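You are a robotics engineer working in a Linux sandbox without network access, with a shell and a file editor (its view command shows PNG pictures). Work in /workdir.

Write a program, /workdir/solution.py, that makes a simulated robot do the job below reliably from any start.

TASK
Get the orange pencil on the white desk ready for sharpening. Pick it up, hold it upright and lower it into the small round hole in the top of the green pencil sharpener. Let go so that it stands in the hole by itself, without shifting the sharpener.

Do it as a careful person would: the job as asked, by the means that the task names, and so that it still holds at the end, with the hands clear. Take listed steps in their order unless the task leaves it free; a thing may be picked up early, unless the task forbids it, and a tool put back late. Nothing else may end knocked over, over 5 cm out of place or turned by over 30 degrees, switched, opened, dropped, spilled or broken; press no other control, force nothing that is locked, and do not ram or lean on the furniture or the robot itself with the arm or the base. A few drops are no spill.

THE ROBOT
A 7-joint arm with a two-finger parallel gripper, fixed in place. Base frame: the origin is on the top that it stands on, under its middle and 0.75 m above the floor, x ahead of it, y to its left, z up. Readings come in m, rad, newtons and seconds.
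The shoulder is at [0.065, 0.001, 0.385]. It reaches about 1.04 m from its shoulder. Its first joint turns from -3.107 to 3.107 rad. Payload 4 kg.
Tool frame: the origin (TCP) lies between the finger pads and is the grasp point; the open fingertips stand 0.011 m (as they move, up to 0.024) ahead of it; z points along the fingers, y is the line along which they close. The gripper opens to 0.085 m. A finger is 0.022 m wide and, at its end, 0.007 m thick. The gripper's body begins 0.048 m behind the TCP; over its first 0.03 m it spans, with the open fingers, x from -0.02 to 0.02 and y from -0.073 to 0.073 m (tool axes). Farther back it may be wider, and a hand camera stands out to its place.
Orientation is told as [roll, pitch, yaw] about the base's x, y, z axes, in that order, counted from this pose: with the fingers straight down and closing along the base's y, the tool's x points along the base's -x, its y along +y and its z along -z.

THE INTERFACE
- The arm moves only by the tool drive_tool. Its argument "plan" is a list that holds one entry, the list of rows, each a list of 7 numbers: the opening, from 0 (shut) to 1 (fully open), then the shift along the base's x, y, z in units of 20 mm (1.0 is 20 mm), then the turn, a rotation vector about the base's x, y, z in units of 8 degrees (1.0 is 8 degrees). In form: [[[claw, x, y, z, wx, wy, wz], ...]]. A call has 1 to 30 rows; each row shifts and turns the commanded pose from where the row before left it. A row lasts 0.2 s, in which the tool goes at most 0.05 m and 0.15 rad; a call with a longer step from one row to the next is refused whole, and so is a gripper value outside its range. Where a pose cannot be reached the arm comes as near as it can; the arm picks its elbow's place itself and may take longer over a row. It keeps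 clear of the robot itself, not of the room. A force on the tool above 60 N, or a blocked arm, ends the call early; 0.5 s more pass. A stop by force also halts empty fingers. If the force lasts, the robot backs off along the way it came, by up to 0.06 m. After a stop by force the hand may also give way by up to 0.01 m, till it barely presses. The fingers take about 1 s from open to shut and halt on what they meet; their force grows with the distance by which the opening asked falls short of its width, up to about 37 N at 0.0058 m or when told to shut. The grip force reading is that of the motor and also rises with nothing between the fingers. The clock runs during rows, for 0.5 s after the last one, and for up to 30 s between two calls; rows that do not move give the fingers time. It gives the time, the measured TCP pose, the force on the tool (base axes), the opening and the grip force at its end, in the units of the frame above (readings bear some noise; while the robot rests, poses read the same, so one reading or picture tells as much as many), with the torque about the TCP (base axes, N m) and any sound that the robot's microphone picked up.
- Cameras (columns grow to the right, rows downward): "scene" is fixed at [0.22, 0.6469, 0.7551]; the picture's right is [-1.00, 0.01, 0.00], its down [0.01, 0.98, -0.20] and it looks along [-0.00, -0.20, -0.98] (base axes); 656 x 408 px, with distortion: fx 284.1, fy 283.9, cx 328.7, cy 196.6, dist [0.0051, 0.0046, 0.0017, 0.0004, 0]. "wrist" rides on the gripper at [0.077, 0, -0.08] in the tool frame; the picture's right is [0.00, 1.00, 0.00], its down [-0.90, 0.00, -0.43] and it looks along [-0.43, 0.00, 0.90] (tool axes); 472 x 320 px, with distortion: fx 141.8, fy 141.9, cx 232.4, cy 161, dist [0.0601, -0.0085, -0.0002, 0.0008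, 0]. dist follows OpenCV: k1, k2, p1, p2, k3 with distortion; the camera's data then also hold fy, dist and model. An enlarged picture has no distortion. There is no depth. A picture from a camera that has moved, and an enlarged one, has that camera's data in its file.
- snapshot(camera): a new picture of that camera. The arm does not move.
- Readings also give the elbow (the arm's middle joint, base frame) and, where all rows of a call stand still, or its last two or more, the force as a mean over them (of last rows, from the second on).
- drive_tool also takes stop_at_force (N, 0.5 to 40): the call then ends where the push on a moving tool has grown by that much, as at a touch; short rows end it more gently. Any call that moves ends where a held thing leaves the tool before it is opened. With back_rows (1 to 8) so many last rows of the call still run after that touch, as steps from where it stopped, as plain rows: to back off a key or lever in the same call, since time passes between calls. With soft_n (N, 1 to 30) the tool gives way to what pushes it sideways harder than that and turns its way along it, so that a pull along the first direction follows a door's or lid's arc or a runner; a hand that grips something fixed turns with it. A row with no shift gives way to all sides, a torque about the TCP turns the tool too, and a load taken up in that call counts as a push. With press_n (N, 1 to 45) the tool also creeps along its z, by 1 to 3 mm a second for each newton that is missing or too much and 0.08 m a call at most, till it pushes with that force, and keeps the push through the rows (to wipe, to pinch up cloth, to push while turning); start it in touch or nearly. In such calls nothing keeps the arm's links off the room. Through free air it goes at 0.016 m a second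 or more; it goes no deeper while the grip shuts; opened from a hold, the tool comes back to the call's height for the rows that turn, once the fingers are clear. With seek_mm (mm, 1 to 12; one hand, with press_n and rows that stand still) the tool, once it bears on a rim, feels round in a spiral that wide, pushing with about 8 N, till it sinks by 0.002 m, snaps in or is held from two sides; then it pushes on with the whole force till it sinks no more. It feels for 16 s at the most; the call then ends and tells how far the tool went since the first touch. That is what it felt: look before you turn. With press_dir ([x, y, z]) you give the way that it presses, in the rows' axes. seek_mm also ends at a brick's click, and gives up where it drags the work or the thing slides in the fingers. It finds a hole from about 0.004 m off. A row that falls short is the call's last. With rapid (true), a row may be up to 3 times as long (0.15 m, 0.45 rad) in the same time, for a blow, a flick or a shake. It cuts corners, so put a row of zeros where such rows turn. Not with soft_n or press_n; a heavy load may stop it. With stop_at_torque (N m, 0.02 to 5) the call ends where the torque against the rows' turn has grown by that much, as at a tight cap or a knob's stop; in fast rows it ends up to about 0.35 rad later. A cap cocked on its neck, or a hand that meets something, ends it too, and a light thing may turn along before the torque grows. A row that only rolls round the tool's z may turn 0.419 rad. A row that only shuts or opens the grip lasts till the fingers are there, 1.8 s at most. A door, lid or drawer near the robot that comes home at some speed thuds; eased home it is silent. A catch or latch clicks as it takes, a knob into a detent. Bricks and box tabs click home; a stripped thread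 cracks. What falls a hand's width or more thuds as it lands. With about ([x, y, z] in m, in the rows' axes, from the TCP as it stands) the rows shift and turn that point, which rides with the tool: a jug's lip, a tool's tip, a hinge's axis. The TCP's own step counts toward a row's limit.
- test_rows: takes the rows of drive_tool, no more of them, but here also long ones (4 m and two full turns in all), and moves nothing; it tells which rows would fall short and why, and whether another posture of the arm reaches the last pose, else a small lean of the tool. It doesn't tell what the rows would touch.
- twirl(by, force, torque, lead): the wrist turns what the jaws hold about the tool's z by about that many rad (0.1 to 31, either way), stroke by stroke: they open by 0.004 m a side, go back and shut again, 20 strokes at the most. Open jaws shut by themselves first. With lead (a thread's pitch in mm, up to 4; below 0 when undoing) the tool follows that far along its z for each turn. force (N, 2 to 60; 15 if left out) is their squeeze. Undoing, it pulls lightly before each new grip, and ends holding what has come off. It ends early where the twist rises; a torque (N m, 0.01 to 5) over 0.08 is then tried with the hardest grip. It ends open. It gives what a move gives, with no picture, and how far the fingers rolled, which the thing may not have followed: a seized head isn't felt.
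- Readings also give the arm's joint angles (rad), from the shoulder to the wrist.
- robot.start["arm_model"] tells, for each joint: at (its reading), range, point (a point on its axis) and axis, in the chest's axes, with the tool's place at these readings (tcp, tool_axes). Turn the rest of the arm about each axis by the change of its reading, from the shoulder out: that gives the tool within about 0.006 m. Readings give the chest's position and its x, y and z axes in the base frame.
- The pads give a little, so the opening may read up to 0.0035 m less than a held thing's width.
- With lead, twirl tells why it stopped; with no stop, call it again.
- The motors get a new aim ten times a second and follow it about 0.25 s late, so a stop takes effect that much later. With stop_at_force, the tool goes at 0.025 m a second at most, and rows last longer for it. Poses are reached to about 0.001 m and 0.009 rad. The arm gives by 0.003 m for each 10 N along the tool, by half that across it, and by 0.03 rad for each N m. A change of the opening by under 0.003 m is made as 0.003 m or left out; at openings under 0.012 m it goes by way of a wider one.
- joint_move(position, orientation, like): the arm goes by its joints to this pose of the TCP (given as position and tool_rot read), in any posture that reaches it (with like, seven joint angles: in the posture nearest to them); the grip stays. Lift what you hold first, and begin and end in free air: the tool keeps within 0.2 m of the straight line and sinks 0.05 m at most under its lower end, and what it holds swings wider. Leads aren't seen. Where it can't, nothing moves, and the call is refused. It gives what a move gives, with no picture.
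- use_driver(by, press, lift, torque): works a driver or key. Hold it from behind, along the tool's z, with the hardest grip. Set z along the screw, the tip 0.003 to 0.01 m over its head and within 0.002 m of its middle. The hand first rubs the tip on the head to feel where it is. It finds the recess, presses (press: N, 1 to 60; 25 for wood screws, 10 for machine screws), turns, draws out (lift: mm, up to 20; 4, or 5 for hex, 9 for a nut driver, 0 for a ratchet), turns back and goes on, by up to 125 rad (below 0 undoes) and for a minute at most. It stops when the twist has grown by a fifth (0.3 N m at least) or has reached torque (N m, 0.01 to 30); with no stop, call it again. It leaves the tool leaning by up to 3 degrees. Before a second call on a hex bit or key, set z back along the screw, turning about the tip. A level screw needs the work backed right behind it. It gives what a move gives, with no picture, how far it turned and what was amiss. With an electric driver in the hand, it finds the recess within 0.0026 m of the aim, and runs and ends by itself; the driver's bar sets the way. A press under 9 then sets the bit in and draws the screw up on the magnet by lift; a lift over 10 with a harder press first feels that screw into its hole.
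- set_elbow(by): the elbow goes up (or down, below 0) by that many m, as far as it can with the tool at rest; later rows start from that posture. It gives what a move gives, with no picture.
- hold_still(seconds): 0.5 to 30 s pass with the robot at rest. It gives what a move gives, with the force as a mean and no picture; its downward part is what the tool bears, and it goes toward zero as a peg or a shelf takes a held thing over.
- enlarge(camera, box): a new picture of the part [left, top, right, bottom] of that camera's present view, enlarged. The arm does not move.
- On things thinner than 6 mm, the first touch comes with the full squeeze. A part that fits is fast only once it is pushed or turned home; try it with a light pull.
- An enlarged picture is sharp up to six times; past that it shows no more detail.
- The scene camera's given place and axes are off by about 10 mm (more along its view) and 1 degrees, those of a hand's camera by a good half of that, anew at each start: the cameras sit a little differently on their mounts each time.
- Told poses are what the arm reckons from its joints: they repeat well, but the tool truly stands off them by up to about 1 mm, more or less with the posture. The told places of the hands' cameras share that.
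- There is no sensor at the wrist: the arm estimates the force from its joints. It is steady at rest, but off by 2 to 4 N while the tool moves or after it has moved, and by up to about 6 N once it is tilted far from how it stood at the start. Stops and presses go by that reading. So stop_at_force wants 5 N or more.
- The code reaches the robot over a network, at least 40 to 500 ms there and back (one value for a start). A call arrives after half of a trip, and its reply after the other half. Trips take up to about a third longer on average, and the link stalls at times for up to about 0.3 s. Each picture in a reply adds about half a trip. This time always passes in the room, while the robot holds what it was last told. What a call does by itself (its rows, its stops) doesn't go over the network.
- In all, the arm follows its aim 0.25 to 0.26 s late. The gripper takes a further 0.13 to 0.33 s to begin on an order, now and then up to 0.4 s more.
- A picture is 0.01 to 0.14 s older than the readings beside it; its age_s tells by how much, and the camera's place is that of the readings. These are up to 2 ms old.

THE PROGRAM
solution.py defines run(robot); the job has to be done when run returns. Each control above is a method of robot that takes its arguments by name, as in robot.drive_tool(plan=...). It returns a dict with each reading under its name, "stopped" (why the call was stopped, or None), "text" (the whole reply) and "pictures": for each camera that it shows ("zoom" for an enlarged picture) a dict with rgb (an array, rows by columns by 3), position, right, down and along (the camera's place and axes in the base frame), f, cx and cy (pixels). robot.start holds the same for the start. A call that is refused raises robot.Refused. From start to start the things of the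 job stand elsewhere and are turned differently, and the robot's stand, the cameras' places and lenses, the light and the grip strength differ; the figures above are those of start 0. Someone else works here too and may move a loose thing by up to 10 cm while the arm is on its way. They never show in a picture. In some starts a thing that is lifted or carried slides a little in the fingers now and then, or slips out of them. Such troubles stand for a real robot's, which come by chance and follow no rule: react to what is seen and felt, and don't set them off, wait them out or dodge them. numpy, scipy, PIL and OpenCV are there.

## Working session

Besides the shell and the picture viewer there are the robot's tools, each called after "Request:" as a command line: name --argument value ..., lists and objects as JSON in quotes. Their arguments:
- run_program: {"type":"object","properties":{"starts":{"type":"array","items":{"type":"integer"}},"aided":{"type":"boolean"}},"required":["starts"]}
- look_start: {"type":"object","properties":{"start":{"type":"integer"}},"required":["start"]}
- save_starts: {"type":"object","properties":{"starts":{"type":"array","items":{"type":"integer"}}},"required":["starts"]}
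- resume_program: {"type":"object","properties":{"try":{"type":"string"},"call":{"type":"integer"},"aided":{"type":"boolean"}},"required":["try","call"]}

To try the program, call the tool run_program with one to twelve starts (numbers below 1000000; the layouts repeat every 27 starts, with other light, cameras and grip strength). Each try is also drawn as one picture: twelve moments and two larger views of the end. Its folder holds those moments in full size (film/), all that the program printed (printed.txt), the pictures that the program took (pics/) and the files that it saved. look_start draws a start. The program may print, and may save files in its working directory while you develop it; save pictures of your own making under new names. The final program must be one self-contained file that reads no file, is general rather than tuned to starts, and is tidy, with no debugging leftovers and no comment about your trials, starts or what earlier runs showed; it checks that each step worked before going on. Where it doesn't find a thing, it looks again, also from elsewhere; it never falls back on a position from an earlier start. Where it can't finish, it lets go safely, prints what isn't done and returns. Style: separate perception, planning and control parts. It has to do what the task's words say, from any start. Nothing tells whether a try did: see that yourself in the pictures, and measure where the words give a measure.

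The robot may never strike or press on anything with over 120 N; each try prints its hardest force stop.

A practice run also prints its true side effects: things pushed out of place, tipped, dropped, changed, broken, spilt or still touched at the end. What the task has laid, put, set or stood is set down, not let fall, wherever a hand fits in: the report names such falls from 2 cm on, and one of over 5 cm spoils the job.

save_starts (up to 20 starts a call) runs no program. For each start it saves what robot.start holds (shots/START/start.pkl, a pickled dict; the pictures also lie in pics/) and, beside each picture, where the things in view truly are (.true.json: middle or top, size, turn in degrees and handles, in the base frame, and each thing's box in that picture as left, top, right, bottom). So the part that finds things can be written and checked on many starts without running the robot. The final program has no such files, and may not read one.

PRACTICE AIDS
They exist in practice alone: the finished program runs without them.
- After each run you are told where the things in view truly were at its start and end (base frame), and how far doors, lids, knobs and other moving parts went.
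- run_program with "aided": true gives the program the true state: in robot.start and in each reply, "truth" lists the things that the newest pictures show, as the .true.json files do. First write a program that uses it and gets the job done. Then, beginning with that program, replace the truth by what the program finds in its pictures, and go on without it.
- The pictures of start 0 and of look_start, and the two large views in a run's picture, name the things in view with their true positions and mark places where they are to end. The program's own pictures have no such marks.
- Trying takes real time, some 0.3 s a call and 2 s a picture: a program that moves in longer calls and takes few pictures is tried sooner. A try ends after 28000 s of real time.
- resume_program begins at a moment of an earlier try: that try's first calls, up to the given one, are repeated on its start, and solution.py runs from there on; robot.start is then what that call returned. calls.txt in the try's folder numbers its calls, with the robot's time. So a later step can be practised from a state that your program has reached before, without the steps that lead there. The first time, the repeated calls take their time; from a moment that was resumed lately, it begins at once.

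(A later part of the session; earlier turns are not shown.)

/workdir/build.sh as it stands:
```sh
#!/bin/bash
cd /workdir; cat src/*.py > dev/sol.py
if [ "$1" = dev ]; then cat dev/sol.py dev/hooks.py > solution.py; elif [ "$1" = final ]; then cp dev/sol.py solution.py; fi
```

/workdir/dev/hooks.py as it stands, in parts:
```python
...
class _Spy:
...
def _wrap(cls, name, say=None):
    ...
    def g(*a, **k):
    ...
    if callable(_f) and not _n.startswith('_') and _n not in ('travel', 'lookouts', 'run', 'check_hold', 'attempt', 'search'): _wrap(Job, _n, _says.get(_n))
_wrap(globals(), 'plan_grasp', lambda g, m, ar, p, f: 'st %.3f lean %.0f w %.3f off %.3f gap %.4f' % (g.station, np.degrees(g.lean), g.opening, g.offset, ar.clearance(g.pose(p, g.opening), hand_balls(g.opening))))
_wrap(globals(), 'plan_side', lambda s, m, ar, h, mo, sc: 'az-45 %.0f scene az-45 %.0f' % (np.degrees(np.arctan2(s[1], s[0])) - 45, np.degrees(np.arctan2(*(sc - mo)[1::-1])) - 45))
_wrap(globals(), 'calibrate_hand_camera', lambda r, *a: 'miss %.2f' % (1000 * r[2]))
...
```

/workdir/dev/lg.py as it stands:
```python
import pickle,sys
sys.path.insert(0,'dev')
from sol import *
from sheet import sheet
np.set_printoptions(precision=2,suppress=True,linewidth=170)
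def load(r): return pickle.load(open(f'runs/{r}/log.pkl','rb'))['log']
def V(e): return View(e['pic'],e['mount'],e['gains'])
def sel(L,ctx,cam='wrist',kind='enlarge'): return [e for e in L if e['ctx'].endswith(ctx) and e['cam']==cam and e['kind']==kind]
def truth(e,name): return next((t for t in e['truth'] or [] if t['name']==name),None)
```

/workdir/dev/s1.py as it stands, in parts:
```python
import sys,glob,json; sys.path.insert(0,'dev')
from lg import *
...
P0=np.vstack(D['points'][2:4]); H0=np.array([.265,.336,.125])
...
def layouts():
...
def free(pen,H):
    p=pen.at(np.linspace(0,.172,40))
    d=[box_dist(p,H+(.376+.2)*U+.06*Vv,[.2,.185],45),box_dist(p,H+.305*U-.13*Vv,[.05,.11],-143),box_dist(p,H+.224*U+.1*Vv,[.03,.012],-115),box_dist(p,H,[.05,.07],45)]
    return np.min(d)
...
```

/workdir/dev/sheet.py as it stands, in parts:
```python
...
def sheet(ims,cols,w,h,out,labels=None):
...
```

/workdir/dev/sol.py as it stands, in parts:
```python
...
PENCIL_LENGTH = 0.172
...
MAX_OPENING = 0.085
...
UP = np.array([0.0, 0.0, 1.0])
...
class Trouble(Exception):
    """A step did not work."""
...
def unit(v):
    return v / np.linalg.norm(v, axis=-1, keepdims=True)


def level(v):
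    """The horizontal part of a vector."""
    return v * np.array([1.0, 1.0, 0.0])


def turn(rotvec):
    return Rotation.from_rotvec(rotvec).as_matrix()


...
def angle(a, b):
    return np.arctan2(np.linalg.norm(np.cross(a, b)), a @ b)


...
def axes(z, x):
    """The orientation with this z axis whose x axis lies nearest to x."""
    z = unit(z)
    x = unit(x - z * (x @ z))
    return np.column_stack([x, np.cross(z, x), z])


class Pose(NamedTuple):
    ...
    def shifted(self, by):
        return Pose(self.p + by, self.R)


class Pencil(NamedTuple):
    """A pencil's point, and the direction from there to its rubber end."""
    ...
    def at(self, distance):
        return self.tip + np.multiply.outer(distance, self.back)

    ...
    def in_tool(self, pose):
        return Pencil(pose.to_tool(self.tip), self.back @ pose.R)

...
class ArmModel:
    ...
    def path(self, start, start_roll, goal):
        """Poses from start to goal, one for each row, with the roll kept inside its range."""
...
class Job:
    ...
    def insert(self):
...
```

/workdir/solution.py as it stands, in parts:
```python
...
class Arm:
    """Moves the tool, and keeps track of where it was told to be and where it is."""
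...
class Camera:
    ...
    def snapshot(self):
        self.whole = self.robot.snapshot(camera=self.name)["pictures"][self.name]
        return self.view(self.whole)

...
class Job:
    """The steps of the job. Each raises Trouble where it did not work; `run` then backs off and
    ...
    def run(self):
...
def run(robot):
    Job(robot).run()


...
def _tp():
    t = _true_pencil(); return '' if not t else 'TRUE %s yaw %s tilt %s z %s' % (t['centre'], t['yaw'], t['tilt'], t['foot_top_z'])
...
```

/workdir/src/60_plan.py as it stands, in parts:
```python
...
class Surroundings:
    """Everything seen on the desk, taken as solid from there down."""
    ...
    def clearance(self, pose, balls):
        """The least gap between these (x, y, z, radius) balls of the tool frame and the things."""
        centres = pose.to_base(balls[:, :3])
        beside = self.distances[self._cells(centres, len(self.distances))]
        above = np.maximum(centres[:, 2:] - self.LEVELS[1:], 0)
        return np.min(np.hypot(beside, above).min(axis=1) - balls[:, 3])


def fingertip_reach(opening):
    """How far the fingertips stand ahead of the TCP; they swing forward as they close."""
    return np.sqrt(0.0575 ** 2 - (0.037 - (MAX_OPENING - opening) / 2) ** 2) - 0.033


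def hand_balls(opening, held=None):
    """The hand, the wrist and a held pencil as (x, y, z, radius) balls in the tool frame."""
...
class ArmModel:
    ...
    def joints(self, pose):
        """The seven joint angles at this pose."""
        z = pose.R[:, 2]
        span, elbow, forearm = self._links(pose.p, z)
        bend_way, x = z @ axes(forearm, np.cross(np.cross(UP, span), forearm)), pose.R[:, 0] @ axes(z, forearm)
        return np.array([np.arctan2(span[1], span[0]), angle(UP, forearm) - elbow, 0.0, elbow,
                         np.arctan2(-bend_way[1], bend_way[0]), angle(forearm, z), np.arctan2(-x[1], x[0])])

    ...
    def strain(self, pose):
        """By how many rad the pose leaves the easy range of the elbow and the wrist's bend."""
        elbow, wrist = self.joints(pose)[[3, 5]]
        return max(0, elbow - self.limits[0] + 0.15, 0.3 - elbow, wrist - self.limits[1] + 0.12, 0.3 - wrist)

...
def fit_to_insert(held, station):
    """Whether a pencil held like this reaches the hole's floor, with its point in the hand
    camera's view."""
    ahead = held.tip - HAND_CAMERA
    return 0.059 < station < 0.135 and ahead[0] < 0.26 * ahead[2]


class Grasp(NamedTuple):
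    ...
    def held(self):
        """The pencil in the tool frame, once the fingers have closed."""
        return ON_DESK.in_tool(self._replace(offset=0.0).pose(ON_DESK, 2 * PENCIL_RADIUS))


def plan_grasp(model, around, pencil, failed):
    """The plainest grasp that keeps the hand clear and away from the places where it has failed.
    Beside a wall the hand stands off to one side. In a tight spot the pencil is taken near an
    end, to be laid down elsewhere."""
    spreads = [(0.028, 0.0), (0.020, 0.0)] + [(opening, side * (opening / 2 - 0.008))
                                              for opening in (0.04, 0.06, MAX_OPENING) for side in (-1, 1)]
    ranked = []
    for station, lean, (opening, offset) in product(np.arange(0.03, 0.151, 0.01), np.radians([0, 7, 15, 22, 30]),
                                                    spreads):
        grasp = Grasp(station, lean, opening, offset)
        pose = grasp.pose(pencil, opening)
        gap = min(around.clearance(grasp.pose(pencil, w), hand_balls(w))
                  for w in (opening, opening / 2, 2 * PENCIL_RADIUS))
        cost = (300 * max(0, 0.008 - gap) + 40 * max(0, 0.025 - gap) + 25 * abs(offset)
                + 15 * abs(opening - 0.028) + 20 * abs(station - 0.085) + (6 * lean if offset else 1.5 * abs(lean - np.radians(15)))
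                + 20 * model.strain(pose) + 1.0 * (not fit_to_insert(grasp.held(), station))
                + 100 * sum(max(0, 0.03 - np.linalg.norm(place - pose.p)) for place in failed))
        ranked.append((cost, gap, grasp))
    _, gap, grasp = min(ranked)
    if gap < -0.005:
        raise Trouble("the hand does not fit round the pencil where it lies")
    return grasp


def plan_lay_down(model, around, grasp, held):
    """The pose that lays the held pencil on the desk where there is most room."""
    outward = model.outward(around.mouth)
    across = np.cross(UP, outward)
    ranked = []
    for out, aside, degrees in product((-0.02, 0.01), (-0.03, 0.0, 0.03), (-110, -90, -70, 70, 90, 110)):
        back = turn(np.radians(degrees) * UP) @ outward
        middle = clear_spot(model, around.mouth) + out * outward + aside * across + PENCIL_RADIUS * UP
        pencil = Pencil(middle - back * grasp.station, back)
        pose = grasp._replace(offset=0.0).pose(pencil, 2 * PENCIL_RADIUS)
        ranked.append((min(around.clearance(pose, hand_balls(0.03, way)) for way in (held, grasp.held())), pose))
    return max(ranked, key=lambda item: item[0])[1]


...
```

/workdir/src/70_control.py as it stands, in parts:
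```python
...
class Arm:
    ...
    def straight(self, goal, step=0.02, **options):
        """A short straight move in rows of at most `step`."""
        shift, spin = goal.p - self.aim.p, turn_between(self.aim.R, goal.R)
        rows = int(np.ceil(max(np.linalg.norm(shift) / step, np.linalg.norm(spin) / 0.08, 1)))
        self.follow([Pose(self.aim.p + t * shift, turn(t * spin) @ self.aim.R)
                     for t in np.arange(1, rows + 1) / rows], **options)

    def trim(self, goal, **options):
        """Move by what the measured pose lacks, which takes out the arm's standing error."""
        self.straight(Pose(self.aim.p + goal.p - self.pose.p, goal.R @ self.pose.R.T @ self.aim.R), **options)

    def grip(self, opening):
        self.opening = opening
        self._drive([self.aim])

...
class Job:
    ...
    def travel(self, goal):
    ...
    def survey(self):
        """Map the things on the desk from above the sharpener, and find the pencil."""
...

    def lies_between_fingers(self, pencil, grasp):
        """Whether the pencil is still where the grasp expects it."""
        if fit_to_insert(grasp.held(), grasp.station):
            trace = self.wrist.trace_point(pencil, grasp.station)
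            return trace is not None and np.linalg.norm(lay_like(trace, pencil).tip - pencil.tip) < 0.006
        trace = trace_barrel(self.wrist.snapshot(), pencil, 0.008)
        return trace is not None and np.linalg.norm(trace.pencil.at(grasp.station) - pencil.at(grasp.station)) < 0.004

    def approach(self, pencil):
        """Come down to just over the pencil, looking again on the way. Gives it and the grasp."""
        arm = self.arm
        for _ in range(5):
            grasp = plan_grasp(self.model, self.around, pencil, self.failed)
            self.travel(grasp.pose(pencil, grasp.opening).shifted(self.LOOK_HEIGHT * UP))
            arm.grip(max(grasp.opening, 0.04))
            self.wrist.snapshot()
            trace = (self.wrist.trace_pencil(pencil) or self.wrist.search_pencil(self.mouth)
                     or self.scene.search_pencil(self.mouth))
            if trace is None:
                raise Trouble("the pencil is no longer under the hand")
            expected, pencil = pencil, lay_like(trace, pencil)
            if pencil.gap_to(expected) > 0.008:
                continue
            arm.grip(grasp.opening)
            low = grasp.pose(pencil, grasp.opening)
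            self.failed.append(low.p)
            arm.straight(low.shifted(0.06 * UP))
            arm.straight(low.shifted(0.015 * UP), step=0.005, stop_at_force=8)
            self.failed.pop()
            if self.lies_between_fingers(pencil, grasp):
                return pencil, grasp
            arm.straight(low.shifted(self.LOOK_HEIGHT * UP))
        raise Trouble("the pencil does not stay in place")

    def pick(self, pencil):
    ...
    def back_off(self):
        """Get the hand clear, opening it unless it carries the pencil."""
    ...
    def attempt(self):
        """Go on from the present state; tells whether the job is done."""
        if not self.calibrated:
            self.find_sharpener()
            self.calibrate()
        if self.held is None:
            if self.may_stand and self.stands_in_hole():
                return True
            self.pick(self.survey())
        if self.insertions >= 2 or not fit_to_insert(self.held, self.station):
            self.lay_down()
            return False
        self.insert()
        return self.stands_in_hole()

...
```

```bash
cd /workdir && python3 - <<'E'
p='src/60_plan.py'; s=open(p).read()
old=s[s.index('    """The plainest grasp that keeps'):s.index('    spreads = [(0.028')]
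new='''    """The plainest grasp that keeps the hand clear and away from the places where it has failed,
    or None. Beside a wall the hand stands off to one side. In a tight spot the pencil is taken
    near an end, to be laid down elsewhere."""
'''
s=s.replace(old,new)
old=s[s.index("        cost = (300 * max(0, 0.008 - gap)"):s.index("def plan_lay_down(")]
new='''        slant = 6 * lean if offset else 1.5 * abs(lean - np.radians(15))
        cost = (300 * max(0, 0.008 - gap) + 40 * max(0, 0.025 - gap) + 25 * abs(offset) + slant
                + 15 * abs(opening - 0.028) + 20 * abs(station - 0.085) + 20 * model.strain(pose)
                + 1.0 * (not fit_to_insert(grasp.held(), station)) + 100 * nearness(pose.p, failed))
        if gap > -0.001:
            ranked.append((cost, grasp))
    return min(ranked)[1] if ranked else None


class Rake(NamedTuple):
    """A pose with one fingertip on the desk behind the pencil, and the shift that draws it out."""
    pose: Pose
    opening: float
    stroke: np.ndarray


def plan_rake(model, around, pencil, failed):
    """The way to draw the pencil out of a spot where no grasp fits. The hand is turned against
    the pencil and slants away, so that little more than a fingertip needs room behind it."""
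    ranked = []
    for side, flip, station, yaw, lean, opening in product(
            (-1, 1), (-1, 1), np.linspace(0.015, 0.155, 8), np.radians([-55, -40, -28, 28, 40, 55]),
            np.radians([20, 30, 40]), (0.045, MAX_OPENING)):
        away = side * np.cross(UP, pencil.back)
        to_other_finger = turn(yaw * UP) @ away
        slant = unit(away - to_other_finger * (away @ to_other_finger))
        R = axes(-np.cos(lean) * UP - np.sin(lean) * slant, flip * slant)
        corner = 0.011 * flip * R[:, 0] - opening / 2 * to_other_finger + fingertip_reach(opening) * R[:, 2]
        pose = Pose(level(pencil.at(station)) - 0.005 * away + 0.0005 * UP - corner, R)
        stroke = 0.035 * away
        balls = hand_balls(opening)
        gap = around.clearance(pose, balls)
        gap_after = around.clearance(pose.shifted(stroke), hand_balls(opening, pencil.in_tool(pose)))
        cost = (300 * max(0, 0.006 - gap) + 100 * max(0, 0.01 - gap_after) + lean + 20 * model.strain(pose)
                + 3 * abs(station - PENCIL_LENGTH / 2) + 30 * nearness(pose.p, failed))
        ranked.append((cost, gap, Rake(pose, opening, stroke)))
    _, gap, rake = min(ranked, key=lambda item: item[0])
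    if gap < -0.008:
        raise Trouble("the hand does not fit round the pencil where it lies")
    return rake


'''
s=s.replace(old,new)
old="def plan_grasp(model, around, pencil, failed):"
new='''def nearness(point, places):
    return sum(max(0, 0.03 - np.linalg.norm(place - point)) for place in places)


'''+old
s=s.replace(old,new)
open(p,'w').write(s)
E
./build.sh; cat > dev/s2.py <<'E'
from s1 import *
from multiprocessing import Pool
import time
Ls=layouts()
def job(s):
    rng=np.random.default_rng(s); T=Ls[s]
    H=np.array(T['sharpener hole']['top']); H[2]=.125; c=np.array(T['pencil']['centre']); c[2]=.0037; a=np.radians(T['pencil']['yaw']); b=-np.array([np.cos(a),np.sin(a),0])
    ar=Surroundings(P0+H-H0,H); out=[]
    while len(out)<21:
        d=rng.uniform(.05,.1) if out else 0; t=rng.uniform(0,2*np.pi); pen=Pencil(c+d*np.array([np.cos(t),np.sin(t),0])-.086*b,b)
        if free(pen,H)<.0075 and out: continue
        t0=time.time(); g=plan_grasp(model,ar,pen,[]); t1=time.time(); r=None; gap=None
        if g is None:
            try: r=plan_rake(model,ar,pen,[]); gap=ar.clearance(r.pose,hand_balls(r.opening))
            except Trouble: r='X'
        else: gap=ar.clearance(g.pose(pen,g.opening),hand_balls(g.opening))
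        out.append((s,d,pen,H,g,r,gap,t1-t0,time.time()-t1))
    return out
if __name__=='__main__':
    with Pool(2) as p: R=sum(p.map(job,range(27)),[])
    pickle.dump(R,open('dev/s2.pkl','wb'))
    print(len(R),'unmoved no grasp',[r[0] for r in R if r[1]==0 and r[4] is None],'no grasp',sum(r[4] is None for r in R),'no rake',sum(isinstance(r[5],str) for r in R), 'time',np.mean([r[7] for r in R]),max(r[8] for r in R))
    print('unmoved gaps',[round(1000*r[6]) for r in R if r[1]==0])
    for s,d,pen,H,g,r,gap,*_ in R:
        if g is None:
            e=(pen.at(np.array([0,.172]))-H); w=1000*(.376-e@U)
            print(s,'wall',w.round(),'v',(1000*e@Vv).round(),'X' if isinstance(r,str) else 'gap %.1f w %.3f lean %.0f q %s u-dir %.1f'%(1000*gap,r.opening,np.degrees(angle(r.pose.R[:,2],-UP)),model.joints(r.pose)[[3,5,6]],r.stroke@U/.035))
E
cd dev && sed -i "s#sys.path.insert(0,'dev')#sys.path.insert(0,'/workdir/dev')#" s1.py lg.py && cd .. && PYTHONPATH=dev timeout 560 python3 dev/s2.py
```

```text
Traceback (most recent call last):
  File "/workdir/dev/s2.py", line 1, in <module>
    from s1 import *
  File "/workdir/dev/s1.py", line 2, in <module>
    from lg import *
  File "/workdir/dev/lg.py", line 3, in <module>
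    from sol import *
  File "/workdir/dev/sol.py", line 12, in <module>
    import cv2
ModuleNotFoundError: No module named 'cv2'
```

```bash
cd /workdir && timeout 570 python3 dev/s2.py
```

```text
567 unmoved no grasp [] no grasp 41 no rake 0 time 0.42132770447503953 0.9186534881591797
unmoved gaps [9, 25, 31, 17, 7, 9, 1, 36, 25, 15, 0, 12, 11, 22, 35, 18, 12, 25, 30, 51, 7, 7, 17, 18, 7, 11, 42]
4 wall [29. 20.] v [261.  89.] gap 0.2 w 0.045 lean 40 q [0.55 0.98 1.48] u-dir -1.0
4 wall [30. 21.] v [232.  61.] gap -4.0 w 0.045 lean 40 q [0.8  0.85 1.38] u-dir -1.0
4 wall [49. 40.] v [263.  91.] gap 11.0 w 0.045 lean 20 q [0.35 1.14 1.9 ] u-dir -1.0
4 wall [20. 11.] v [179.   7.] gap -8.0 w 0.045 lean 30 q [ 1.13  0.38 -2.04] u-dir -1.0
4 wall [46. 37.] v [255.  83.] gap 5.5 w 0.085 lean 30 q [ 0.37  1.2  -1.65] u-dir -1.0
4 wall [54. 45.] v [266.  94.] gap 7.0 w 0.045 lean 20 q [0.6  0.99 1.89] u-dir -1.0
4 wall [40. 31.] v [256.  84.] gap 5.0 w 0.045 lean 40 q [ 0.66  0.94 -1.73] u-dir -1.0
6 wall [58. 28.] v [ 23. 193.] gap 6.8 w 0.045 lean 20 q [ 1.09  0.49 -2.83] u-dir -1.0
9 wall [58. 43.] v [203.  31.] gap 7.0 w 0.045 lean 20 q [ 0.96  0.59 -2.6 ] u-dir -1.0
9 wall [40. 25.] v [168.  -3.] gap 0.5 w 0.045 lean 40 q [1.17 0.45 1.87] u-dir -1.0
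9 wall [39. 24.] v [171.   0.] gap 0.2 w 0.045 lean 40 q [1.16 0.45 1.86] u-dir -1.0
9 wall [44. 29.] v [240.  68.] gap 4.5 w 0.045 lean 40 q [ 0.66  0.93 -1.71] u-dir -1.0
9 wall [57. 42.] v [203.  32.] gap 6.7 w 0.045 lean 20 q [ 0.96  0.6  -2.6 ] u-dir -1.0
9 wall [44. 29.] v [239.  68.] gap 4.5 w 0.045 lean 40 q [ 0.66  0.93 -1.71] u-dir -1.0
9 wall [24.  9.] v [196.  24.] gap -8.0 w 0.085 lean 20 q [0.58 0.95 1.99] u-dir -1.0
10 wall [23. 20.] v [283. 111.] gap 8.0 w 0.085 lean 30 q [0.44 1.1  1.59] u-dir -1.0
10 wall [16. 13.] v [262.  90.] gap -4.0 w 0.045 lean 30 q [0.32 1.17 1.65] u-dir -1.0
10 wall [15. 12.] v [285. 113.] gap 6.8 w 0.085 lean 30 q [0.34 1.15 1.63] u-dir -1.0
10 wall [21. 18.] v [282. 110.] gap 8.0 w 0.085 lean 30 q [0.43 1.1  1.6 ] u-dir -1.0
11 wall [69. 13.] v [170.   7.] gap 6.8 w 0.045 lean 20 q [1.15 0.57 2.06] u-dir -0.9
11 wall [73. 17.] v [163.  -0.] gap 7.0 w 0.045 lean 20 q [1.11 0.68 1.79] u-dir -0.9
15 wall [20. 20.] v [ 38. 210.] gap -8.0 w 0.045 lean 20 q [ 0.77  0.69 -2.76] u-dir -1.0
15 wall [16. 16.] v [ 72. 244.] gap -8.0 w 0.045 lean 30 q [0.4  1.07 1.72] u-dir -1.0
15 wall [44. 44.] v [ 67. 239.] gap 6.8 w 0.045 lean 40 q [1.28 0.4  2.03] u-dir -1.0
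15 wall [41. 41.] v [ 59. 231.] gap 6.8 w 0.045 lean 40 q [ 0.74  1.04 -1.91] u-dir -1.0
16 wall [21. 12.] v [  7. 178.] gap -8.0 w 0.045 lean 20 q [ 0.82  0.66 -2.77] u-dir -1.0
16 wall [32. 23.] v [ 56. 228.] gap -1.3 w 0.085 lean 40 q [1.29 0.38 2.09] u-dir -1.0
16 wall [33. 24.] v [ 35. 207.] gap 0.7 w 0.045 lean 40 q [ 1.02  0.77 -1.93] u-dir -1.0
16 wall [27. 18.] v [ 13. 185.] gap -3.8 w 0.045 lean 40 q [ 1.    0.77 -1.9 ] u-dir -1.0
16 wall [38. 29.] v [  7. 179.] gap 4.4 w 0.045 lean 40 q [1.43 0.28 2.44] u-dir -1.0
16 wall [41. 32.] v [ 99. 271.] gap 2.7 w 0.045 lean 40 q [1.29 0.37 2.05] u-dir -1.0
16 wall [53. 44.] v [ 72. 243.] gap 6.8 w 0.045 lean 20 q [ 0.93  0.59 -2.87] u-dir -1.0
16 wall [36. 27.] v [ 48. 220.] gap 0.2 w 0.045 lean 40 q [ 0.66  1.1  -1.89] u-dir -1.0
21 wall [17. 41.] v [226.  56.] gap 2.5 w 0.085 lean 30 q [ 1.21  0.32 -1.93] u-dir -1.0
21 wall [11. 35.] v [155. -15.] gap -3.8 w 0.045 lean 40 q [1.33 0.38 2.12] u-dir -1.0
21 wall [38. 62.] v [242.  72.] gap 6.8 w 0.045 lean 20 q [ 0.88  0.61 -3.06] u-dir -1.0
21 wall [22. 46.] v [269.  98.] gap 6.8 w 0.045 lean 40 q [1.34 0.31 2.18] u-dir -1.0
21 wall [16. 40.] v [251.  81.] gap 2.7 w 0.085 lean 40 q [ 0.91  0.89 -1.94] u-dir -1.0
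21 wall [21. 45.] v [230.  59.] gap 6.8 w 0.085 lean 40 q [1.38 0.34 2.29] u-dir -1.0
24 wall [13. 60.] v [ 65. 230.] gap 11.0 w 0.045 lean 20 q [0.54 0.97 2.09] u-dir -1.0
24 wall [ 9. 56.] v [-12. 153.] gap 7.0 w 0.045 lean 20 q [0.68 0.95 1.86] u-dir -1.0
```

```bash
cd /workdir && python3 - <<'E'
p='src/60_plan.py'; s=open(p).read()
s=s.replace("""    if gap < -0.008:
        raise Trouble("the hand does not fit round the pencil where it lies")
    return rake""","""    if gap < -0.005:
        raise Trouble("no finger fits behind the pencil where it lies")
    return rake""")
open(p,'w').write(s)
p='src/70_control.py'; s=open(p).read()
old="""            grasp = plan_grasp(self.model, self.around, pencil, self.failed)
            self.travel(grasp"""
new="""            grasp = plan_grasp(self.model, self.around, pencil, self.failed)
            if grasp is None:
                raise Trouble("the hand does not fit round the pencil where it lies")
            self.travel(grasp"""
assert old in s; s=s.replace(old,new)
old="""    def lies_between_fingers(self, pencil, grasp):"""
new='''    def rake(self, pencil):
        """Draw the pencil out of a tight spot with a fingertip."""
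        arm = self.arm
        low, opening, stroke = plan_rake(self.model, self.around, pencil, self.failed)
        self.failed.append(low.p)
        arm.grip(opening)
        self.travel(low.shifted(stroke + 0.06 * UP))
        arm.straight(low.shifted(stroke / 2 + 0.014 * UP), step=0.005, stop_at_force=8)
        for goal in (low.shifted(0.012 * UP), low):
            with suppress(Trouble):     # a touch only ends that part of the way in
                arm.trim(goal, step=0.003, stop_at_force=7)
        arm.straight(arm.aim.shifted(stroke), step=0.003, stop_at_force=12)
        arm.straight(arm.aim.shifted(0.012 * UP - 0.1 * stroke), step=0.004)
        self.back_off()

'''+old
s=s.replace(old,new)
old="""            self.pick(self.survey())
"""
new="""            pencil = self.survey()
            if plan_grasp(self.model, self.around, pencil, self.failed) is None:
                self.rake(pencil)
                return False
            self.pick(pencil)
"""
assert old in s; s=s.replace(old,new)
open(p,'w').write(s)
p='dev/hooks.py'; s=open(p).read()
s=s.replace("lambda g, m, ar, p, f: 'st %.3f","lambda g, m, ar, p, f: None if g is None else 'st %.3f")
s=s.replace("_wrap(globals(), 'plan_side'","_wrap(globals(), 'plan_rake', lambda r, m, ar, p, f: 'p %s z %s y %s w %.3f gap %.4f' % (1000 * r.pose.p, 1000 * r.pose.R[:, 2], 1000 * r.pose.R[:, 1], r.opening, ar.clearance(r.pose, hand_balls(r.opening))))\n_wrap(globals(), 'plan_side'")
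open(p,'w').write(s)
E
ls dev; tail -30 runs/010_start11/solution.py | cut -c1-160; grep -n "^  #" runs/013_start31/printed.txt | sed -n 18,40p | cut -c1-120; sed -n 68,80p runs/013_start31/calls.txt | cut -c1-140
```

```text
a1.py
a2.py
a3.py
a4.py
a5.py
a6.py
a7.py
a8.py
a9.py
common.py
ds.pkl
ds.py
hooks.py
lay.py
lg.py
m1.py
map.py
o.png
p1.py
p2.py
plot.py
r1.pkl
r1.py
r2.py
s1.py
s2.pkl
s2.py
say.sh
scene0.png
scene1.png
scene2.png
sheet.py
show.py
sol.py
t1.py
t2.py
t3.py
t4.py
t5.py
w1.py
w2.py
w3.py
wrist0.png
wrist1.png
wrist2.png
        for _ in range(self.ATTEMPTS):
            try:
                if self.attempt():
                    print("The pencil stands in the sharpener.")
                    return
            except faults as fault:
                print(f"A step failed: {fault}.")
                with suppress(*faults):
                    self.back_off()
        if self.held is not None:
            with suppress(*faults):
                self.lay_down()
        print("Not done: the pencil is not standing in the sharpener.")


def run(robot):
    Job(robot).run()

def run(robot):
    import pickle
    r=robot.start; ims=[]
    def look():
        robot.snapshot(camera='wrist')
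        z=robot.enlarge(camera='wrist',box=[170,150,300,240]); ims.append(z['pictures']['zoom']['rgb'])
        print('   ',[(t['centre'],t['yaw'],t['tilt'],t['foot_top_z']) for t in z['truth'] if t['name']=='pencil'])
    look()
    for w in (.024,.020,.016,.012,0):
        r=robot.drive_tool(plan=[[[w/.085,0,0,0,0,0,0]]]); print(w,r['position'],r['force'],r['grip_width'],r['finger_force'],[k for k in r if k not in robot.st
    print(r['text'][:600])
    pickle.dump(ims,open('ims.pkl','wb'))
20:  #43 ['survey'] rows 3 t 49.8 p [290.1 378.1 369.7] F [-1.0, 0.1, -1.2] w 0.0853/0 q [0.95, 0.08, -0.07, 2.02, 0.0, 
25:  #54 ['approach'] rows 6 t 59.0 p [324.1 507.  244.9] F [0.5, -1.0, -1.6] w 0.0853/0 q [1.06, 0.61, -0.0, 1.58, -0.0
26:  #55 ['approach'] rows 6 t 61.3 p [357.2 636.6 121.3] F [0.2, -0.9, -0.7] w 0.0853/0 q [1.09, 1.22, 0.01, 0.68, -0.1
27:  #56 ['approach'] rows 1 t 63.0 p [357.2 636.4 121.1] F [0.2, -1.0, -0.9] w 0.0603/0 q [1.09, 1.22, 0.01, 0.69, -0.1
28:  #59 ['approach'] rows 1 t 65.2 p [357.2 636.4 121.2] F [0.1, -0.9, -0.8] w 0.0603/0 q [1.09, 1.22, 0.01, 0.69, -0.1
29:  #60 ['approach'] rows 4 t 66.8 p [357.3 636.8  81.4] F [0.3, -0.4, 0.1] w 0.0603/0 q [1.08, 1.27, 0.01, 0.69, -0.13
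30:  #61 ['approach'] rows 10 t 69.6 p [357.1 636.5  36.4] F [0.4, -0.1, -0.4] w 0.0603/0 q [1.08, 1.34, 0.0, 0.69, -0.1
32:  #64 ['approach'] rows 6 t 72.6 p [357.1 636.9 120.9] F [1.6, -0.2, -0.3] w 0.0603/0 q [1.08, 1.22, -0.01, 0.68, -0.
34:  #65 ['approach'] rows 2 t 74.0 p [357.1 637.  120.9] F [1.5, -0.1, -0.4] w 0.0603/0 q [1.08, 1.22, -0.01, 0.68, -0.
35:  #66 ['approach'] rows 1 t 75.0 p [357.1 637.  120.9] F [1.5, -0.1, -0.4] w 0.0603/0 q [1.08, 1.22, -0.01, 0.68, -0.
38:  #76 ['back_off'] rows 2 t 81.4 p [356.8 636.5 130. ] F [0.0, -0.7, -0.3] w 0.0603/0 q [1.08, 1.21, -0.01, 0.68, -0.
39:  #77 ['survey'] rows 10 t 84.3 p [238.1 408.2 370.9] F [-1.3, 0.8, -2.1] w 0.0603/0 q [1.24, 0.08, 0.04, 2.01, 0.13,
40:  #80 ['survey'] rows 4 t 86.8 p [317.4 423.2 397.1] F [0.3, 0.2, -0.5] w 0.0603/0 q [1.07, 0.16, 0.06, 1.82, -0.03, 
41:  #83 ['survey'] rows 4 t 89.4 p [341.  346.  370.7] F [-0.8, 0.8, -0.4] w 0.0603/0 q [0.89, 0.09, 0.07, 2.01, -0.18,
42:  #86 ['survey'] rows 4 t 92.0 p [261.9 331.6 344.1] F [0.0, 1.7, 0.6] w 0.0603/0 q [0.99, -0.01, -0.02, 2.21, -0.02,
43:  #89 ['survey'] rows 3 t 94.3 p [290.1 377.5 370.5] F [-1.0, -0.9, -1.0] w 0.0603/0 q [0.99, 0.07, -0.03, 2.02, -0.0
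49:  #102 ['back_off'] rows 2 t 104.5 p [289.5 377.5 371. ] F [-0.8, -0.7, -0.6] w 0.0603/0 q [0.99, 0.07, -0.03, 2.02, 
50:  #103 ['survey'] rows 3 t 105.9 p [237.2 408.4 371.1] F [-0.7, 1.6, 0.0] w 0.0603/0 q [1.13, 0.09, -0.09, 2.0, 0.16,
51:  #106 ['survey'] rows 4 t 108.6 p [317.1 423.7 397.5] F [-0.1, 0.6, -0.1] w 0.0603/0 q [1.05, 0.16, 0.03, 1.82, -0.0
52:  #109 ['survey'] rows 4 t 111.1 p [340.8 346.3 371.7] F [-1.2, 1.0, 0.6] w 0.0603/0 q [0.86, 0.09, 0.04, 2.0, -0.18,
53:  #112 ['survey'] rows 4 t 113.6 p [262.1 330.8 344.2] F [-0.6, -0.3, -0.7] w 0.0603/0 q [0.96, -0.01, -0.04, 2.21, -
54:  #115 ['survey'] rows 3 t 116.0 p [289.  377.8 370.9] F [-0.6, 0.4, -0.7] w 0.0603/0 q [0.97, 0.07, -0.05, 2.02, -0.
60:  #128 ['back_off'] rows 2 t 125.6 p [289.1 377.5 370.9] F [-0.6, 0.5, -0.6] w 0.0603/0 q [0.97, 0.07, -0.05, 2.02, -
68 76.0 s enlarge
69 76.5 s snapshot
70 77.2 s enlarge
71 77.7 s enlarge
72 78.2 s snapshot
73 78.9 s enlarge
74 79.4 s enlarge
75 79.9 s enlarge
76 81.4 s drive_tool
77 84.3 s drive_tool
78 84.6 s snapshot
79 85.1 s enlarge
80 86.8 s drive_tool
```

```bash
cd /workdir && cat > dev/resume.py <<'E'
# usage: resume.py RUN [extra.py]  -> solution.py that goes on from a call of RUN with its calibration
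import sys,pickle,subprocess,numpy as np
D=pickle.load(open(f'runs/{sys.argv[1]}/log.pkl','rb'))
e=[e for e in D['log'] if e['cam']=='wrist' and e['ctx']=='survey'][0]
def plain(x):
    if isinstance(x,dict): return {k:plain(v) for k,v in x.items()}
    return np.asarray(x).tolist()
subprocess.run(['./build.sh','dev'])
open('solution.py','a').write(f'''
_init2 = Job.__init__
def _i2(s, robot):
    st = dict(robot.start); st['arm_model'] = {plain(D['start']['arm_model'])!r}; st['chest position'] = {plain(D['start']['chest position'])!r}
    st['pictures'] = {{c: robot._r.snapshot(camera=c)['pictures'][c] for c in ('scene', 'wrist')}}
    robot.start = st
    _init2(s, robot)
    s.arm.opening = st['grip_width']; s.wrist.mount = np.array({e['mount'].tolist()}); s.wrist.gains = np.array({e['gains'].tolist()}); s.mouth = np.array({e['mouth'].tolist()}); s.calibrated = True
Job.__init__ = _i2
''' + (open(sys.argv[2]).read() if len(sys.argv)>2 else ''))
E
cat > dev/x_rake.py <<'E'
Job.ATTEMPTS = 4
_st = Arm.straight
def _st2(s, *a, **k):
    try: _st(s, *a, **k)
    finally:
        if _S['ctx'][-1:] == ['rake']:
            s.robot.snapshot(camera='wrist'); print('    ', _tp())
Arm.straight = _st2
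E
python3 dev/resume.py 013_start31 dev/x_rake.py; tail -20 solution.py | cut -c1-150
```

```text
        _pk.dump(dict(log=_LOG, points=_S.get('points'), start={k: v for k, v in robot.start.items() if k != 'pictures'}), open('log.pkl', 'wb'))
        for _ in range(2500): print()
        print('SUMMARY', _S.get('troubles'))

_init2 = Job.__init__
def _i2(s, robot):
    st = dict(robot.start); st['arm_model'] = {'at': [1.5036, 0.33807, -0.04049, 1.51337, 0.01379, 1.2905, 1.59575], 'range': [[-3.05433, 3.05433], [-
    st['pictures'] = {c: robot._r.snapshot(camera=c)['pictures'][c] for c in ('scene', 'wrist')}
    robot.start = st
    _init2(s, robot)
    s.arm.opening = st['grip_width']; s.wrist.mount = np.array([0.004247476747283278, 0.00391919071034999, -0.0054617579983574326, 0.00821089088668395
Job.__init__ = _i2
Job.ATTEMPTS = 4
_st = Arm.straight
def _st2(s, *a, **k):
    try: _st(s, *a, **k)
    finally:
        if _S['ctx'][-1:] == ['rake']:
            s.robot.snapshot(camera='wrist'); print('    ', _tp())
Arm.straight = _st2
```

Request:
resume_program --try "013_start31" --call 76 --aided true

```text
start 31: the program ran to its end; ended at 282 s after 163 calls; force stops 0; side effects: none; picture: runs/014_start31/film.png
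truly, at the start (base frame, m): pencil middle [0.399, 0.63, 0.004], turned 138.0 degrees; sharpener hole top [0.265, 0.336, 0.085], turned 45.0 degrees; sharpener crank middle [0.223, 0.294, 0.122], turned to 0.0 degrees (shut 0.0, open 360.0); pencil sharpener middle [0.265, 0.336, 0.063], turned -135.0 degrees; shavings drawer middle [0.239, 0.362, 0.028], slid to 0.0 (shut 0.0, open 0.052)
truly, at the end (base frame, m): pencil middle [0.266, 0.33, 0.171], turned 108.0 degrees; sharpener hole top [0.265, 0.336, 0.085], turned 45.0 degrees; sharpener crank middle [0.223, 0.294, 0.122], turned to 0.0 degrees (shut 0.0, open 360.0); pencil sharpener middle [0.265, 0.336, 0.063], turned -135.0 degrees; shavings drawer middle [0.239, 0.362, 0.028], slid to 0.0 (shut 0.0, open 0.052); eraser middle [0.352, 0.557, 0.006], turned -114.0 degrees
truly, parts that move: sharpener crank turns from 0 (shut) to 360 (open) degrees: 0 at the start, 0 to 0 on the way, 0 at the end; shavings drawer slides from 0 (shut) to 52 (open) mm: 0 at the start, 0 to 0 on the way, 0 at the end; desk right drawer slides from 0 (shut) to 320 (open) mm: 0 at the start, 0 to 0 on the way, 0 at the end
















































































































































































































































































































































































































































































































































































































































































































































































































































































































































































































































































































































































































































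






































































































































































































































































































































































































































































































































































































































































































































































































































































































































































































































































































































































































































































































































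SUMMARY None
```

```bash
cd /workdir && grep -v "^$\|\['survey'\]\|check_by\|fit_pencil" runs/014_start31/printed.txt | sed -e 's/ model \[[^]]*\]//' | cut -c1-190 | head -64; python3 - <<'E'
import sys; sys.path.insert(0,'dev')
from lg import *
L=load('014_start31')
E=[e for e in L if e['ctx']=='rake']
print([ (truth(e,'eraser') or {}).get('centre') for e in E])
sheet([e['pic']['rgb'] for e in E],3,520,352,'dev/o.png',[str(e['n']) for e in E])
E
```

```text
* find_pencil tip [386.6 706.    3.7] mid [450.4 648.4   3.7] back [ 741.8 -670.6   -0. ]TRUE [0.452, 0.647, 0.004] yaw 138.0 tilt 0 z [0.0, 0.008]
* plan_grasp None
* plan_rake p [407.7 670.   24.4] z [  79.6  637.8 -766. ] y [ 992.3 -123.9   -0. ] w 0.045 gap -0.0040
  #26 ['rake'] rows 1 t 106.8 p [290.5 378.3 369.8] F [-0.4, 1.6, -1.2] w 0.0452/0 q [0.97, 0.08, -0.04, 2.01, -0.01, 0.59, 1.6]  
  #27 ['rake'] rows 8 t 109.7 p [323.5 433.5 312.2] F [-1.3, 0.0, 0.6] w 0.0452/0 q [0.78, 0.29, -0.12, 2.05, -0.69, 0.32, 1.9]  
  #28 ['rake'] rows 7 t 111.9 p [352.  497.4 243.9] F [-0.6, 1.3, -0.2] w 0.0452/0 q [0.47, 0.64, -0.52, 1.97, -1.34, 0.1, 2.08]  
  #29 ['rake'] rows -1 t 114.2 p [352.3 497.  243.9] F [-1.4, 0.6, -0.7] w 0.0452/0 q [0.83, 0.56, -0.01, 1.98, -1.58, 0.37, 2.2]  
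  #30 ['rake'] rows 7 t 116.4 p [384.1 644.2  83.9] F [-2.2, 1.4, 1.0] w 0.0452/0 q [0.97, 1.07, -0.01, 1.5, -1.82, 0.3, 2.21]  
  #31 ['rake'] rows 11 t 119.4 p [396.7 656.7  38.5] F [-2.1, 1.4, -0.5] w 0.0452/0 q [0.97, 1.19, -0.01, 1.4, -1.85, 0.3, 2.25]  
     TRUE [0.452, 0.647, 0.004] yaw 138.0 tilt 0 z [0.0, 0.008]
  #33 ['rake'] rows 7 t 122.1 p [406.9 670.   36.1] F [-1.0, 1.1, -0.3] w 0.0452/0 q [0.96, 1.21, -0.02, 1.33, -1.69, 0.28, 2.09]  
     TRUE [0.452, 0.647, 0.004] yaw 138.0 tilt 0 z [0.0, 0.008]
  #35 ['rake'] rows 5 t 124.4 p [407.5 669.9  24.1] F [-0.9, 1.5, 0.5] w 0.0452/0 q [0.95, 1.24, -0.03, 1.32, -1.75, 0.29, 2.15]  
     TRUE [0.451, 0.645, 0.004] yaw 138.0 tilt 18 z [-0.001, 0.009]
  #37 ['rake'] rows 13 t 128.3 p [384.2 644.7  26.6] F [0.4, 3.6, 3.9] w 0.0455/0 q [1.0, 1.19, 0.05, 1.47, -2.03, 0.37, 2.39]  
     TRUE [0.433, 0.626, 0.004] yaw 148.0 tilt 18 z [-0.001, 0.009]
  #39 ['rake'] rows 5 t 130.7 p [386.7 646.1  36.6] F [-1.1, 2.6, -0.4] w 0.0452/0 q [0.99, 1.17, 0.03, 1.46, -1.97, 0.35, 2.34]  
     TRUE [0.432, 0.625, 0.004] yaw 149.0 tilt 18 z [-0.001, 0.009]
  #41 ['back_off'] rows 8 t 133.6 p [385.6 646.1 130.1] F [-0.5, 0.9, -0.1] w 0.0452/0 q [0.94, 0.99, -0.06, 1.51, -1.52, 0.27, 1.92]  
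* find_pencil tip [357.2 670.3   3.7] mid [430.6 625.5   3.7] back [ 853.3 -521.5    0. ]TRUE [0.432, 0.625, 0.004] yaw 149.0 tilt 18 z [-0.001, 0.009]
* plan_grasp None
* plan_rake p [381.  639.4  14.6] z [ -21.3  341.4 -939.7] y [998.1  62.2   0. ] w 0.085 gap 0.0070
  #70 ['rake'] rows 1 t 165.6 p [290.8 377.4 370.2] F [-0.3, -1.1, -0.5] w 0.0853/0 q [1.01, 0.08, -0.0, 2.02, -0.02, 0.59, 1.6]  
  #71 ['rake'] rows 6 t 167.7 p [326.7 493.7 222.3] F [-1.2, 0.6, 0.5] w 0.0853/0 q [1.03, 0.58, 0.01, 1.8, -0.29, 0.4, 1.28]  
  #72 ['rake'] rows 6 t 169.8 p [362.6 609.7  74.8] F [-0.5, 0.0, -0.4] w 0.0853/0 q [1.05, 1.07, 0.06, 1.29, -0.49, 0.55, 1.0]  
  #73 ['rake'] rows 11 t 172.9 p [371.5 624.6  29. ] F [-1.2, -0.2, -1.3] w 0.0853/0 q [1.04, 1.18, 0.05, 1.19, -0.48, 0.53, 1.0]  
     TRUE [0.432, 0.625, 0.004] yaw 149.0 tilt 18 z [-0.001, 0.009]
  #75 ['rake'] rows 7 t 175.6 p [380.6 639.6  26.6] F [-0.8, 0.8, -1.1] w 0.0853/0 q [1.05, 1.22, 0.07, 1.1, -0.47, 0.59, 0.97]  
     TRUE [0.432, 0.625, 0.004] yaw 149.0 tilt 18 z [-0.001, 0.009]
  #77 ['rake'] rows 5 t 177.8 p [381.7 639.6  14.8] F [-1.1, 0.2, 0.5] w 0.0853/0 q [1.05, 1.24, 0.06, 1.09, -0.48, 0.57, 0.96]  
     TRUE [0.433, 0.625, 0.004] yaw 149.0 tilt 0 z [0.0, 0.008]
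  #79 ['rake'] rows 13 t 181.7 p [363.4 609.5  14.8] F [-0.4, 1.1, -1.1] w 0.0853/0 q [1.02, 1.18, 0.01, 1.26, -0.48, 0.45, 1.02]  
     TRUE [0.419, 0.597, 0.004] yaw 165.0 tilt 0 z [0.0, 0.008]
  #81 ['rake'] rows 5 t 184.2 p [365.8 612.4  27.1] F [0.2, 0.9, -0.9] w 0.0853/0 q [1.03, 1.16, 0.02, 1.25, -0.48, 0.48, 1.0]  
     TRUE [0.419, 0.597, 0.004] yaw 165.0 tilt 0 z [0.0, 0.008]
  #83 ['back_off'] rows 8 t 187.0 p [365.6 612.  130.1] F [-0.7, 0.5, -0.6] w 0.0853/0 q [1.06, 0.98, 0.09, 1.27, -0.45, 0.65, 0.93]  
* find_pencil tip [334.3 618.8   3.7] mid [417.5 597.2   3.7] back [ 967.8 -251.8    0. ]TRUE [0.419, 0.597, 0.004] yaw 165.0 tilt 0 z [0.0, 0.008]
* plan_grasp st 0.080 lean 0 w 0.040 off -0.012 gap 0.0082
* plan_grasp st 0.080 lean 0 w 0.040 off -0.012 gap 0.0082
  #110 ['approach'] rows 10 t 213.8 p [408.7 587.6 122.9] F [0.3, -0.5, -0.8] w 0.0853/0 q [1.04, 1.18, 0.04, 0.76, -0.04, 1.2, 1.87]  
  #111 ['approach'] rows 1 t 215.6 p [408.9 587.6 123.1] F [0.3, -0.2, -0.6] w 0.0409/0 q [1.04, 1.18, 0.04, 0.76, -0.04, 1.2, 1.87]  
  #114 ['approach'] rows 1 t 217.6 p [408.9 587.6 123.1] F [0.2, -0.2, -0.6] w 0.0409/0 q [1.04, 1.18, 0.04, 0.76, -0.04, 1.2, 1.87]  
  #115 ['approach'] rows 4 t 219.2 p [408.9 587.1  82.8] F [-0.6, -1.0, -1.0] w 0.0409/0 q [1.04, 1.23, 0.03, 0.77, -0.03, 1.13, 1.87]  
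  #116 ['approach'] rows 10 t 222.1 p [409.  586.7  38. ] F [0.1, 0.4, -0.3] w 0.0409/0 q [1.04, 1.3, 0.03, 0.77, -0.03, 1.07, 1.87]  
* lies_between_fingers True
* approach tip [334.2 618.4   3.7] mid [417.4 596.8   3.7] back [ 967.8 -251.8    0. ]TRUE [0.419, 0.597, 0.004] yaw 165.0 tilt 0 z [0.0, 0.008]
  #119 ['pick'] rows 5 t 224.8 p [408.6 586.9  26.6] F [0.9, 0.2, -0.9] w 0.0409/0 q [1.04, 1.32, 0.02, 0.75, -0.03, 1.07, 1.87]  
  #120 ['pick'] rows 3 t 226.2 p [408.7 587.1  22.9] F [0.5, -0.6, -1.2] w 0.0409/0 q [1.04, 1.33, 0.02, 0.76, -0.03, 1.06, 1.86]  
  #121 ['pick'] rows 2 t 227.4 p [408.3 587.   23.5] F [0.1, -0.7, -1.6] w 0.0409/0 q [1.04, 1.32, 0.02, 0.76, -0.03, 1.06, 1.86]  
  #122 ['pick'] rows 1 t 228.7 p [408.1 586.5  23.9] F [0.2, -0.9, -1.5] w 0.0360/0 q [1.04, 1.32, 0.03, 0.75, -0.02, 1.06, 1.86]  
  #123 ['pick'] rows 1 t 230.2 p [408.1 586.5  23.8] F [0.2, -1.0, -1.6] w 0.0319/0 q [1.04, 1.33, 0.03, 0.75, -0.02, 1.06, 1.86]  
  #124 ['pick'] rows 1 t 231.7 p [408.1 586.5  23.8] F [0.1, -1.0, -1.5] w 0.0281/0 q [1.04, 1.33, 0.03, 0.75, -0.02, 1.06, 1.86]  
  #125 ['pick'] rows 2 t 232.9 p [408.2 587.1  24.7] F [-0.2, -1.5, -1.3] w 0.0281/0 q [1.04, 1.32, 0.02, 0.76, -0.03, 1.06, 1.87]  
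  #126 ['pick'] rows 1 t 234.5 p [408.2 587.   24.5] F [-0.3, -1.5, -1.4] w 0.0241/0 q [1.04, 1.32, 0.02, 0.76, -0.03, 1.06, 1.87]  
  #127 ['pick'] rows 1 t 236.0 p [408.2 587.1  24.5] F [-0.3, -1.6, -1.2] w 0.0200/0 q [1.04, 1.32, 0.02, 0.76, -0.03, 1.06, 1.87]  
  #128 ['pick'] rows 1 t 237.6 p [408.2 587.1  24.4] F [-0.2, -1.6, -1.3] w 0.0159/0 q [1.04, 1.32, 0.02, 0.76, -0.03, 1.06, 1.87]  
  #129 ['pick'] rows 1 t 239.1 p [408.2 587.1  24.5] F [-0.3, -1.6, -1.4] w 0.0119/0 q [1.04, 1.32, 0.02, 0.76, -0.03, 1.06, 1.87]  
  #130 ['pick'] rows 1 t 240.7 p [408.2 587.1  24.4] F [-0.4, -1.6, -1.3] w 0.0072/31 q [1.04, 1.32, 0.02, 0.76, -0.03, 1.06, 1.87]  
  #133 ['pick'] rows 5 t 243.5 p [409.1 586.7  54.4] F [-0.5, -0.4, -1.5] w 0.0072/31 q [1.04, 1.27, 0.04, 0.77, -0.04, 1.1, 1.88]  
* pick held tip [78.  -0.9 20.7] mid [-8.   0.1 20.7] back [-999.9   11.2    0. ] | base tip [333.3 605.2  33.7] mid [416.8 584.9  33.7] back [ 971.6 -236.5   -0. ] | tip-mouth [ 68.2 270.3 
* plan_side az-45 114 scene az-45 54
  #136 ['line_up'] rows 8 t 246.9 p [381.7 536.9 133.1] F [2.4, -0.1, -0.6] w 0.0072/31 q [1.57, 1.15, 0.49, 1.16, 0.28, 0.99, 1.41]  
  #137 ['line_up'] rows -1 t 249.3 p [382.2 536.3 132.9] F [0.3, -1.8, -1.4] w 0.0072/31 q [1.34, 1.11, -0.0, 1.13, 0.76, 1.14, 1.14]  
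  #138 ['line_up'] rows 8 t 251.7 p [353.9 487.1 211.4] F [2.0, -0.2, -1.2] w 0.0072/31 q [1.72, 1.26, 0.33, 1.23, 0.93, 1.44, 0.5]  
[[0.353, 0.566, 0.006], [0.353, 0.566, 0.006], [0.353, 0.566, 0.006], [0.353, 0.566, 0.006], [0.353, 0.566, 0.006], [0.353, 0.566, 0.006], [0.353, 0.566, 0.006], [0.353, 0.566, 0.006], [0.353, 0.566, 0.006], [0.353, 0.566, 0.006]]
```

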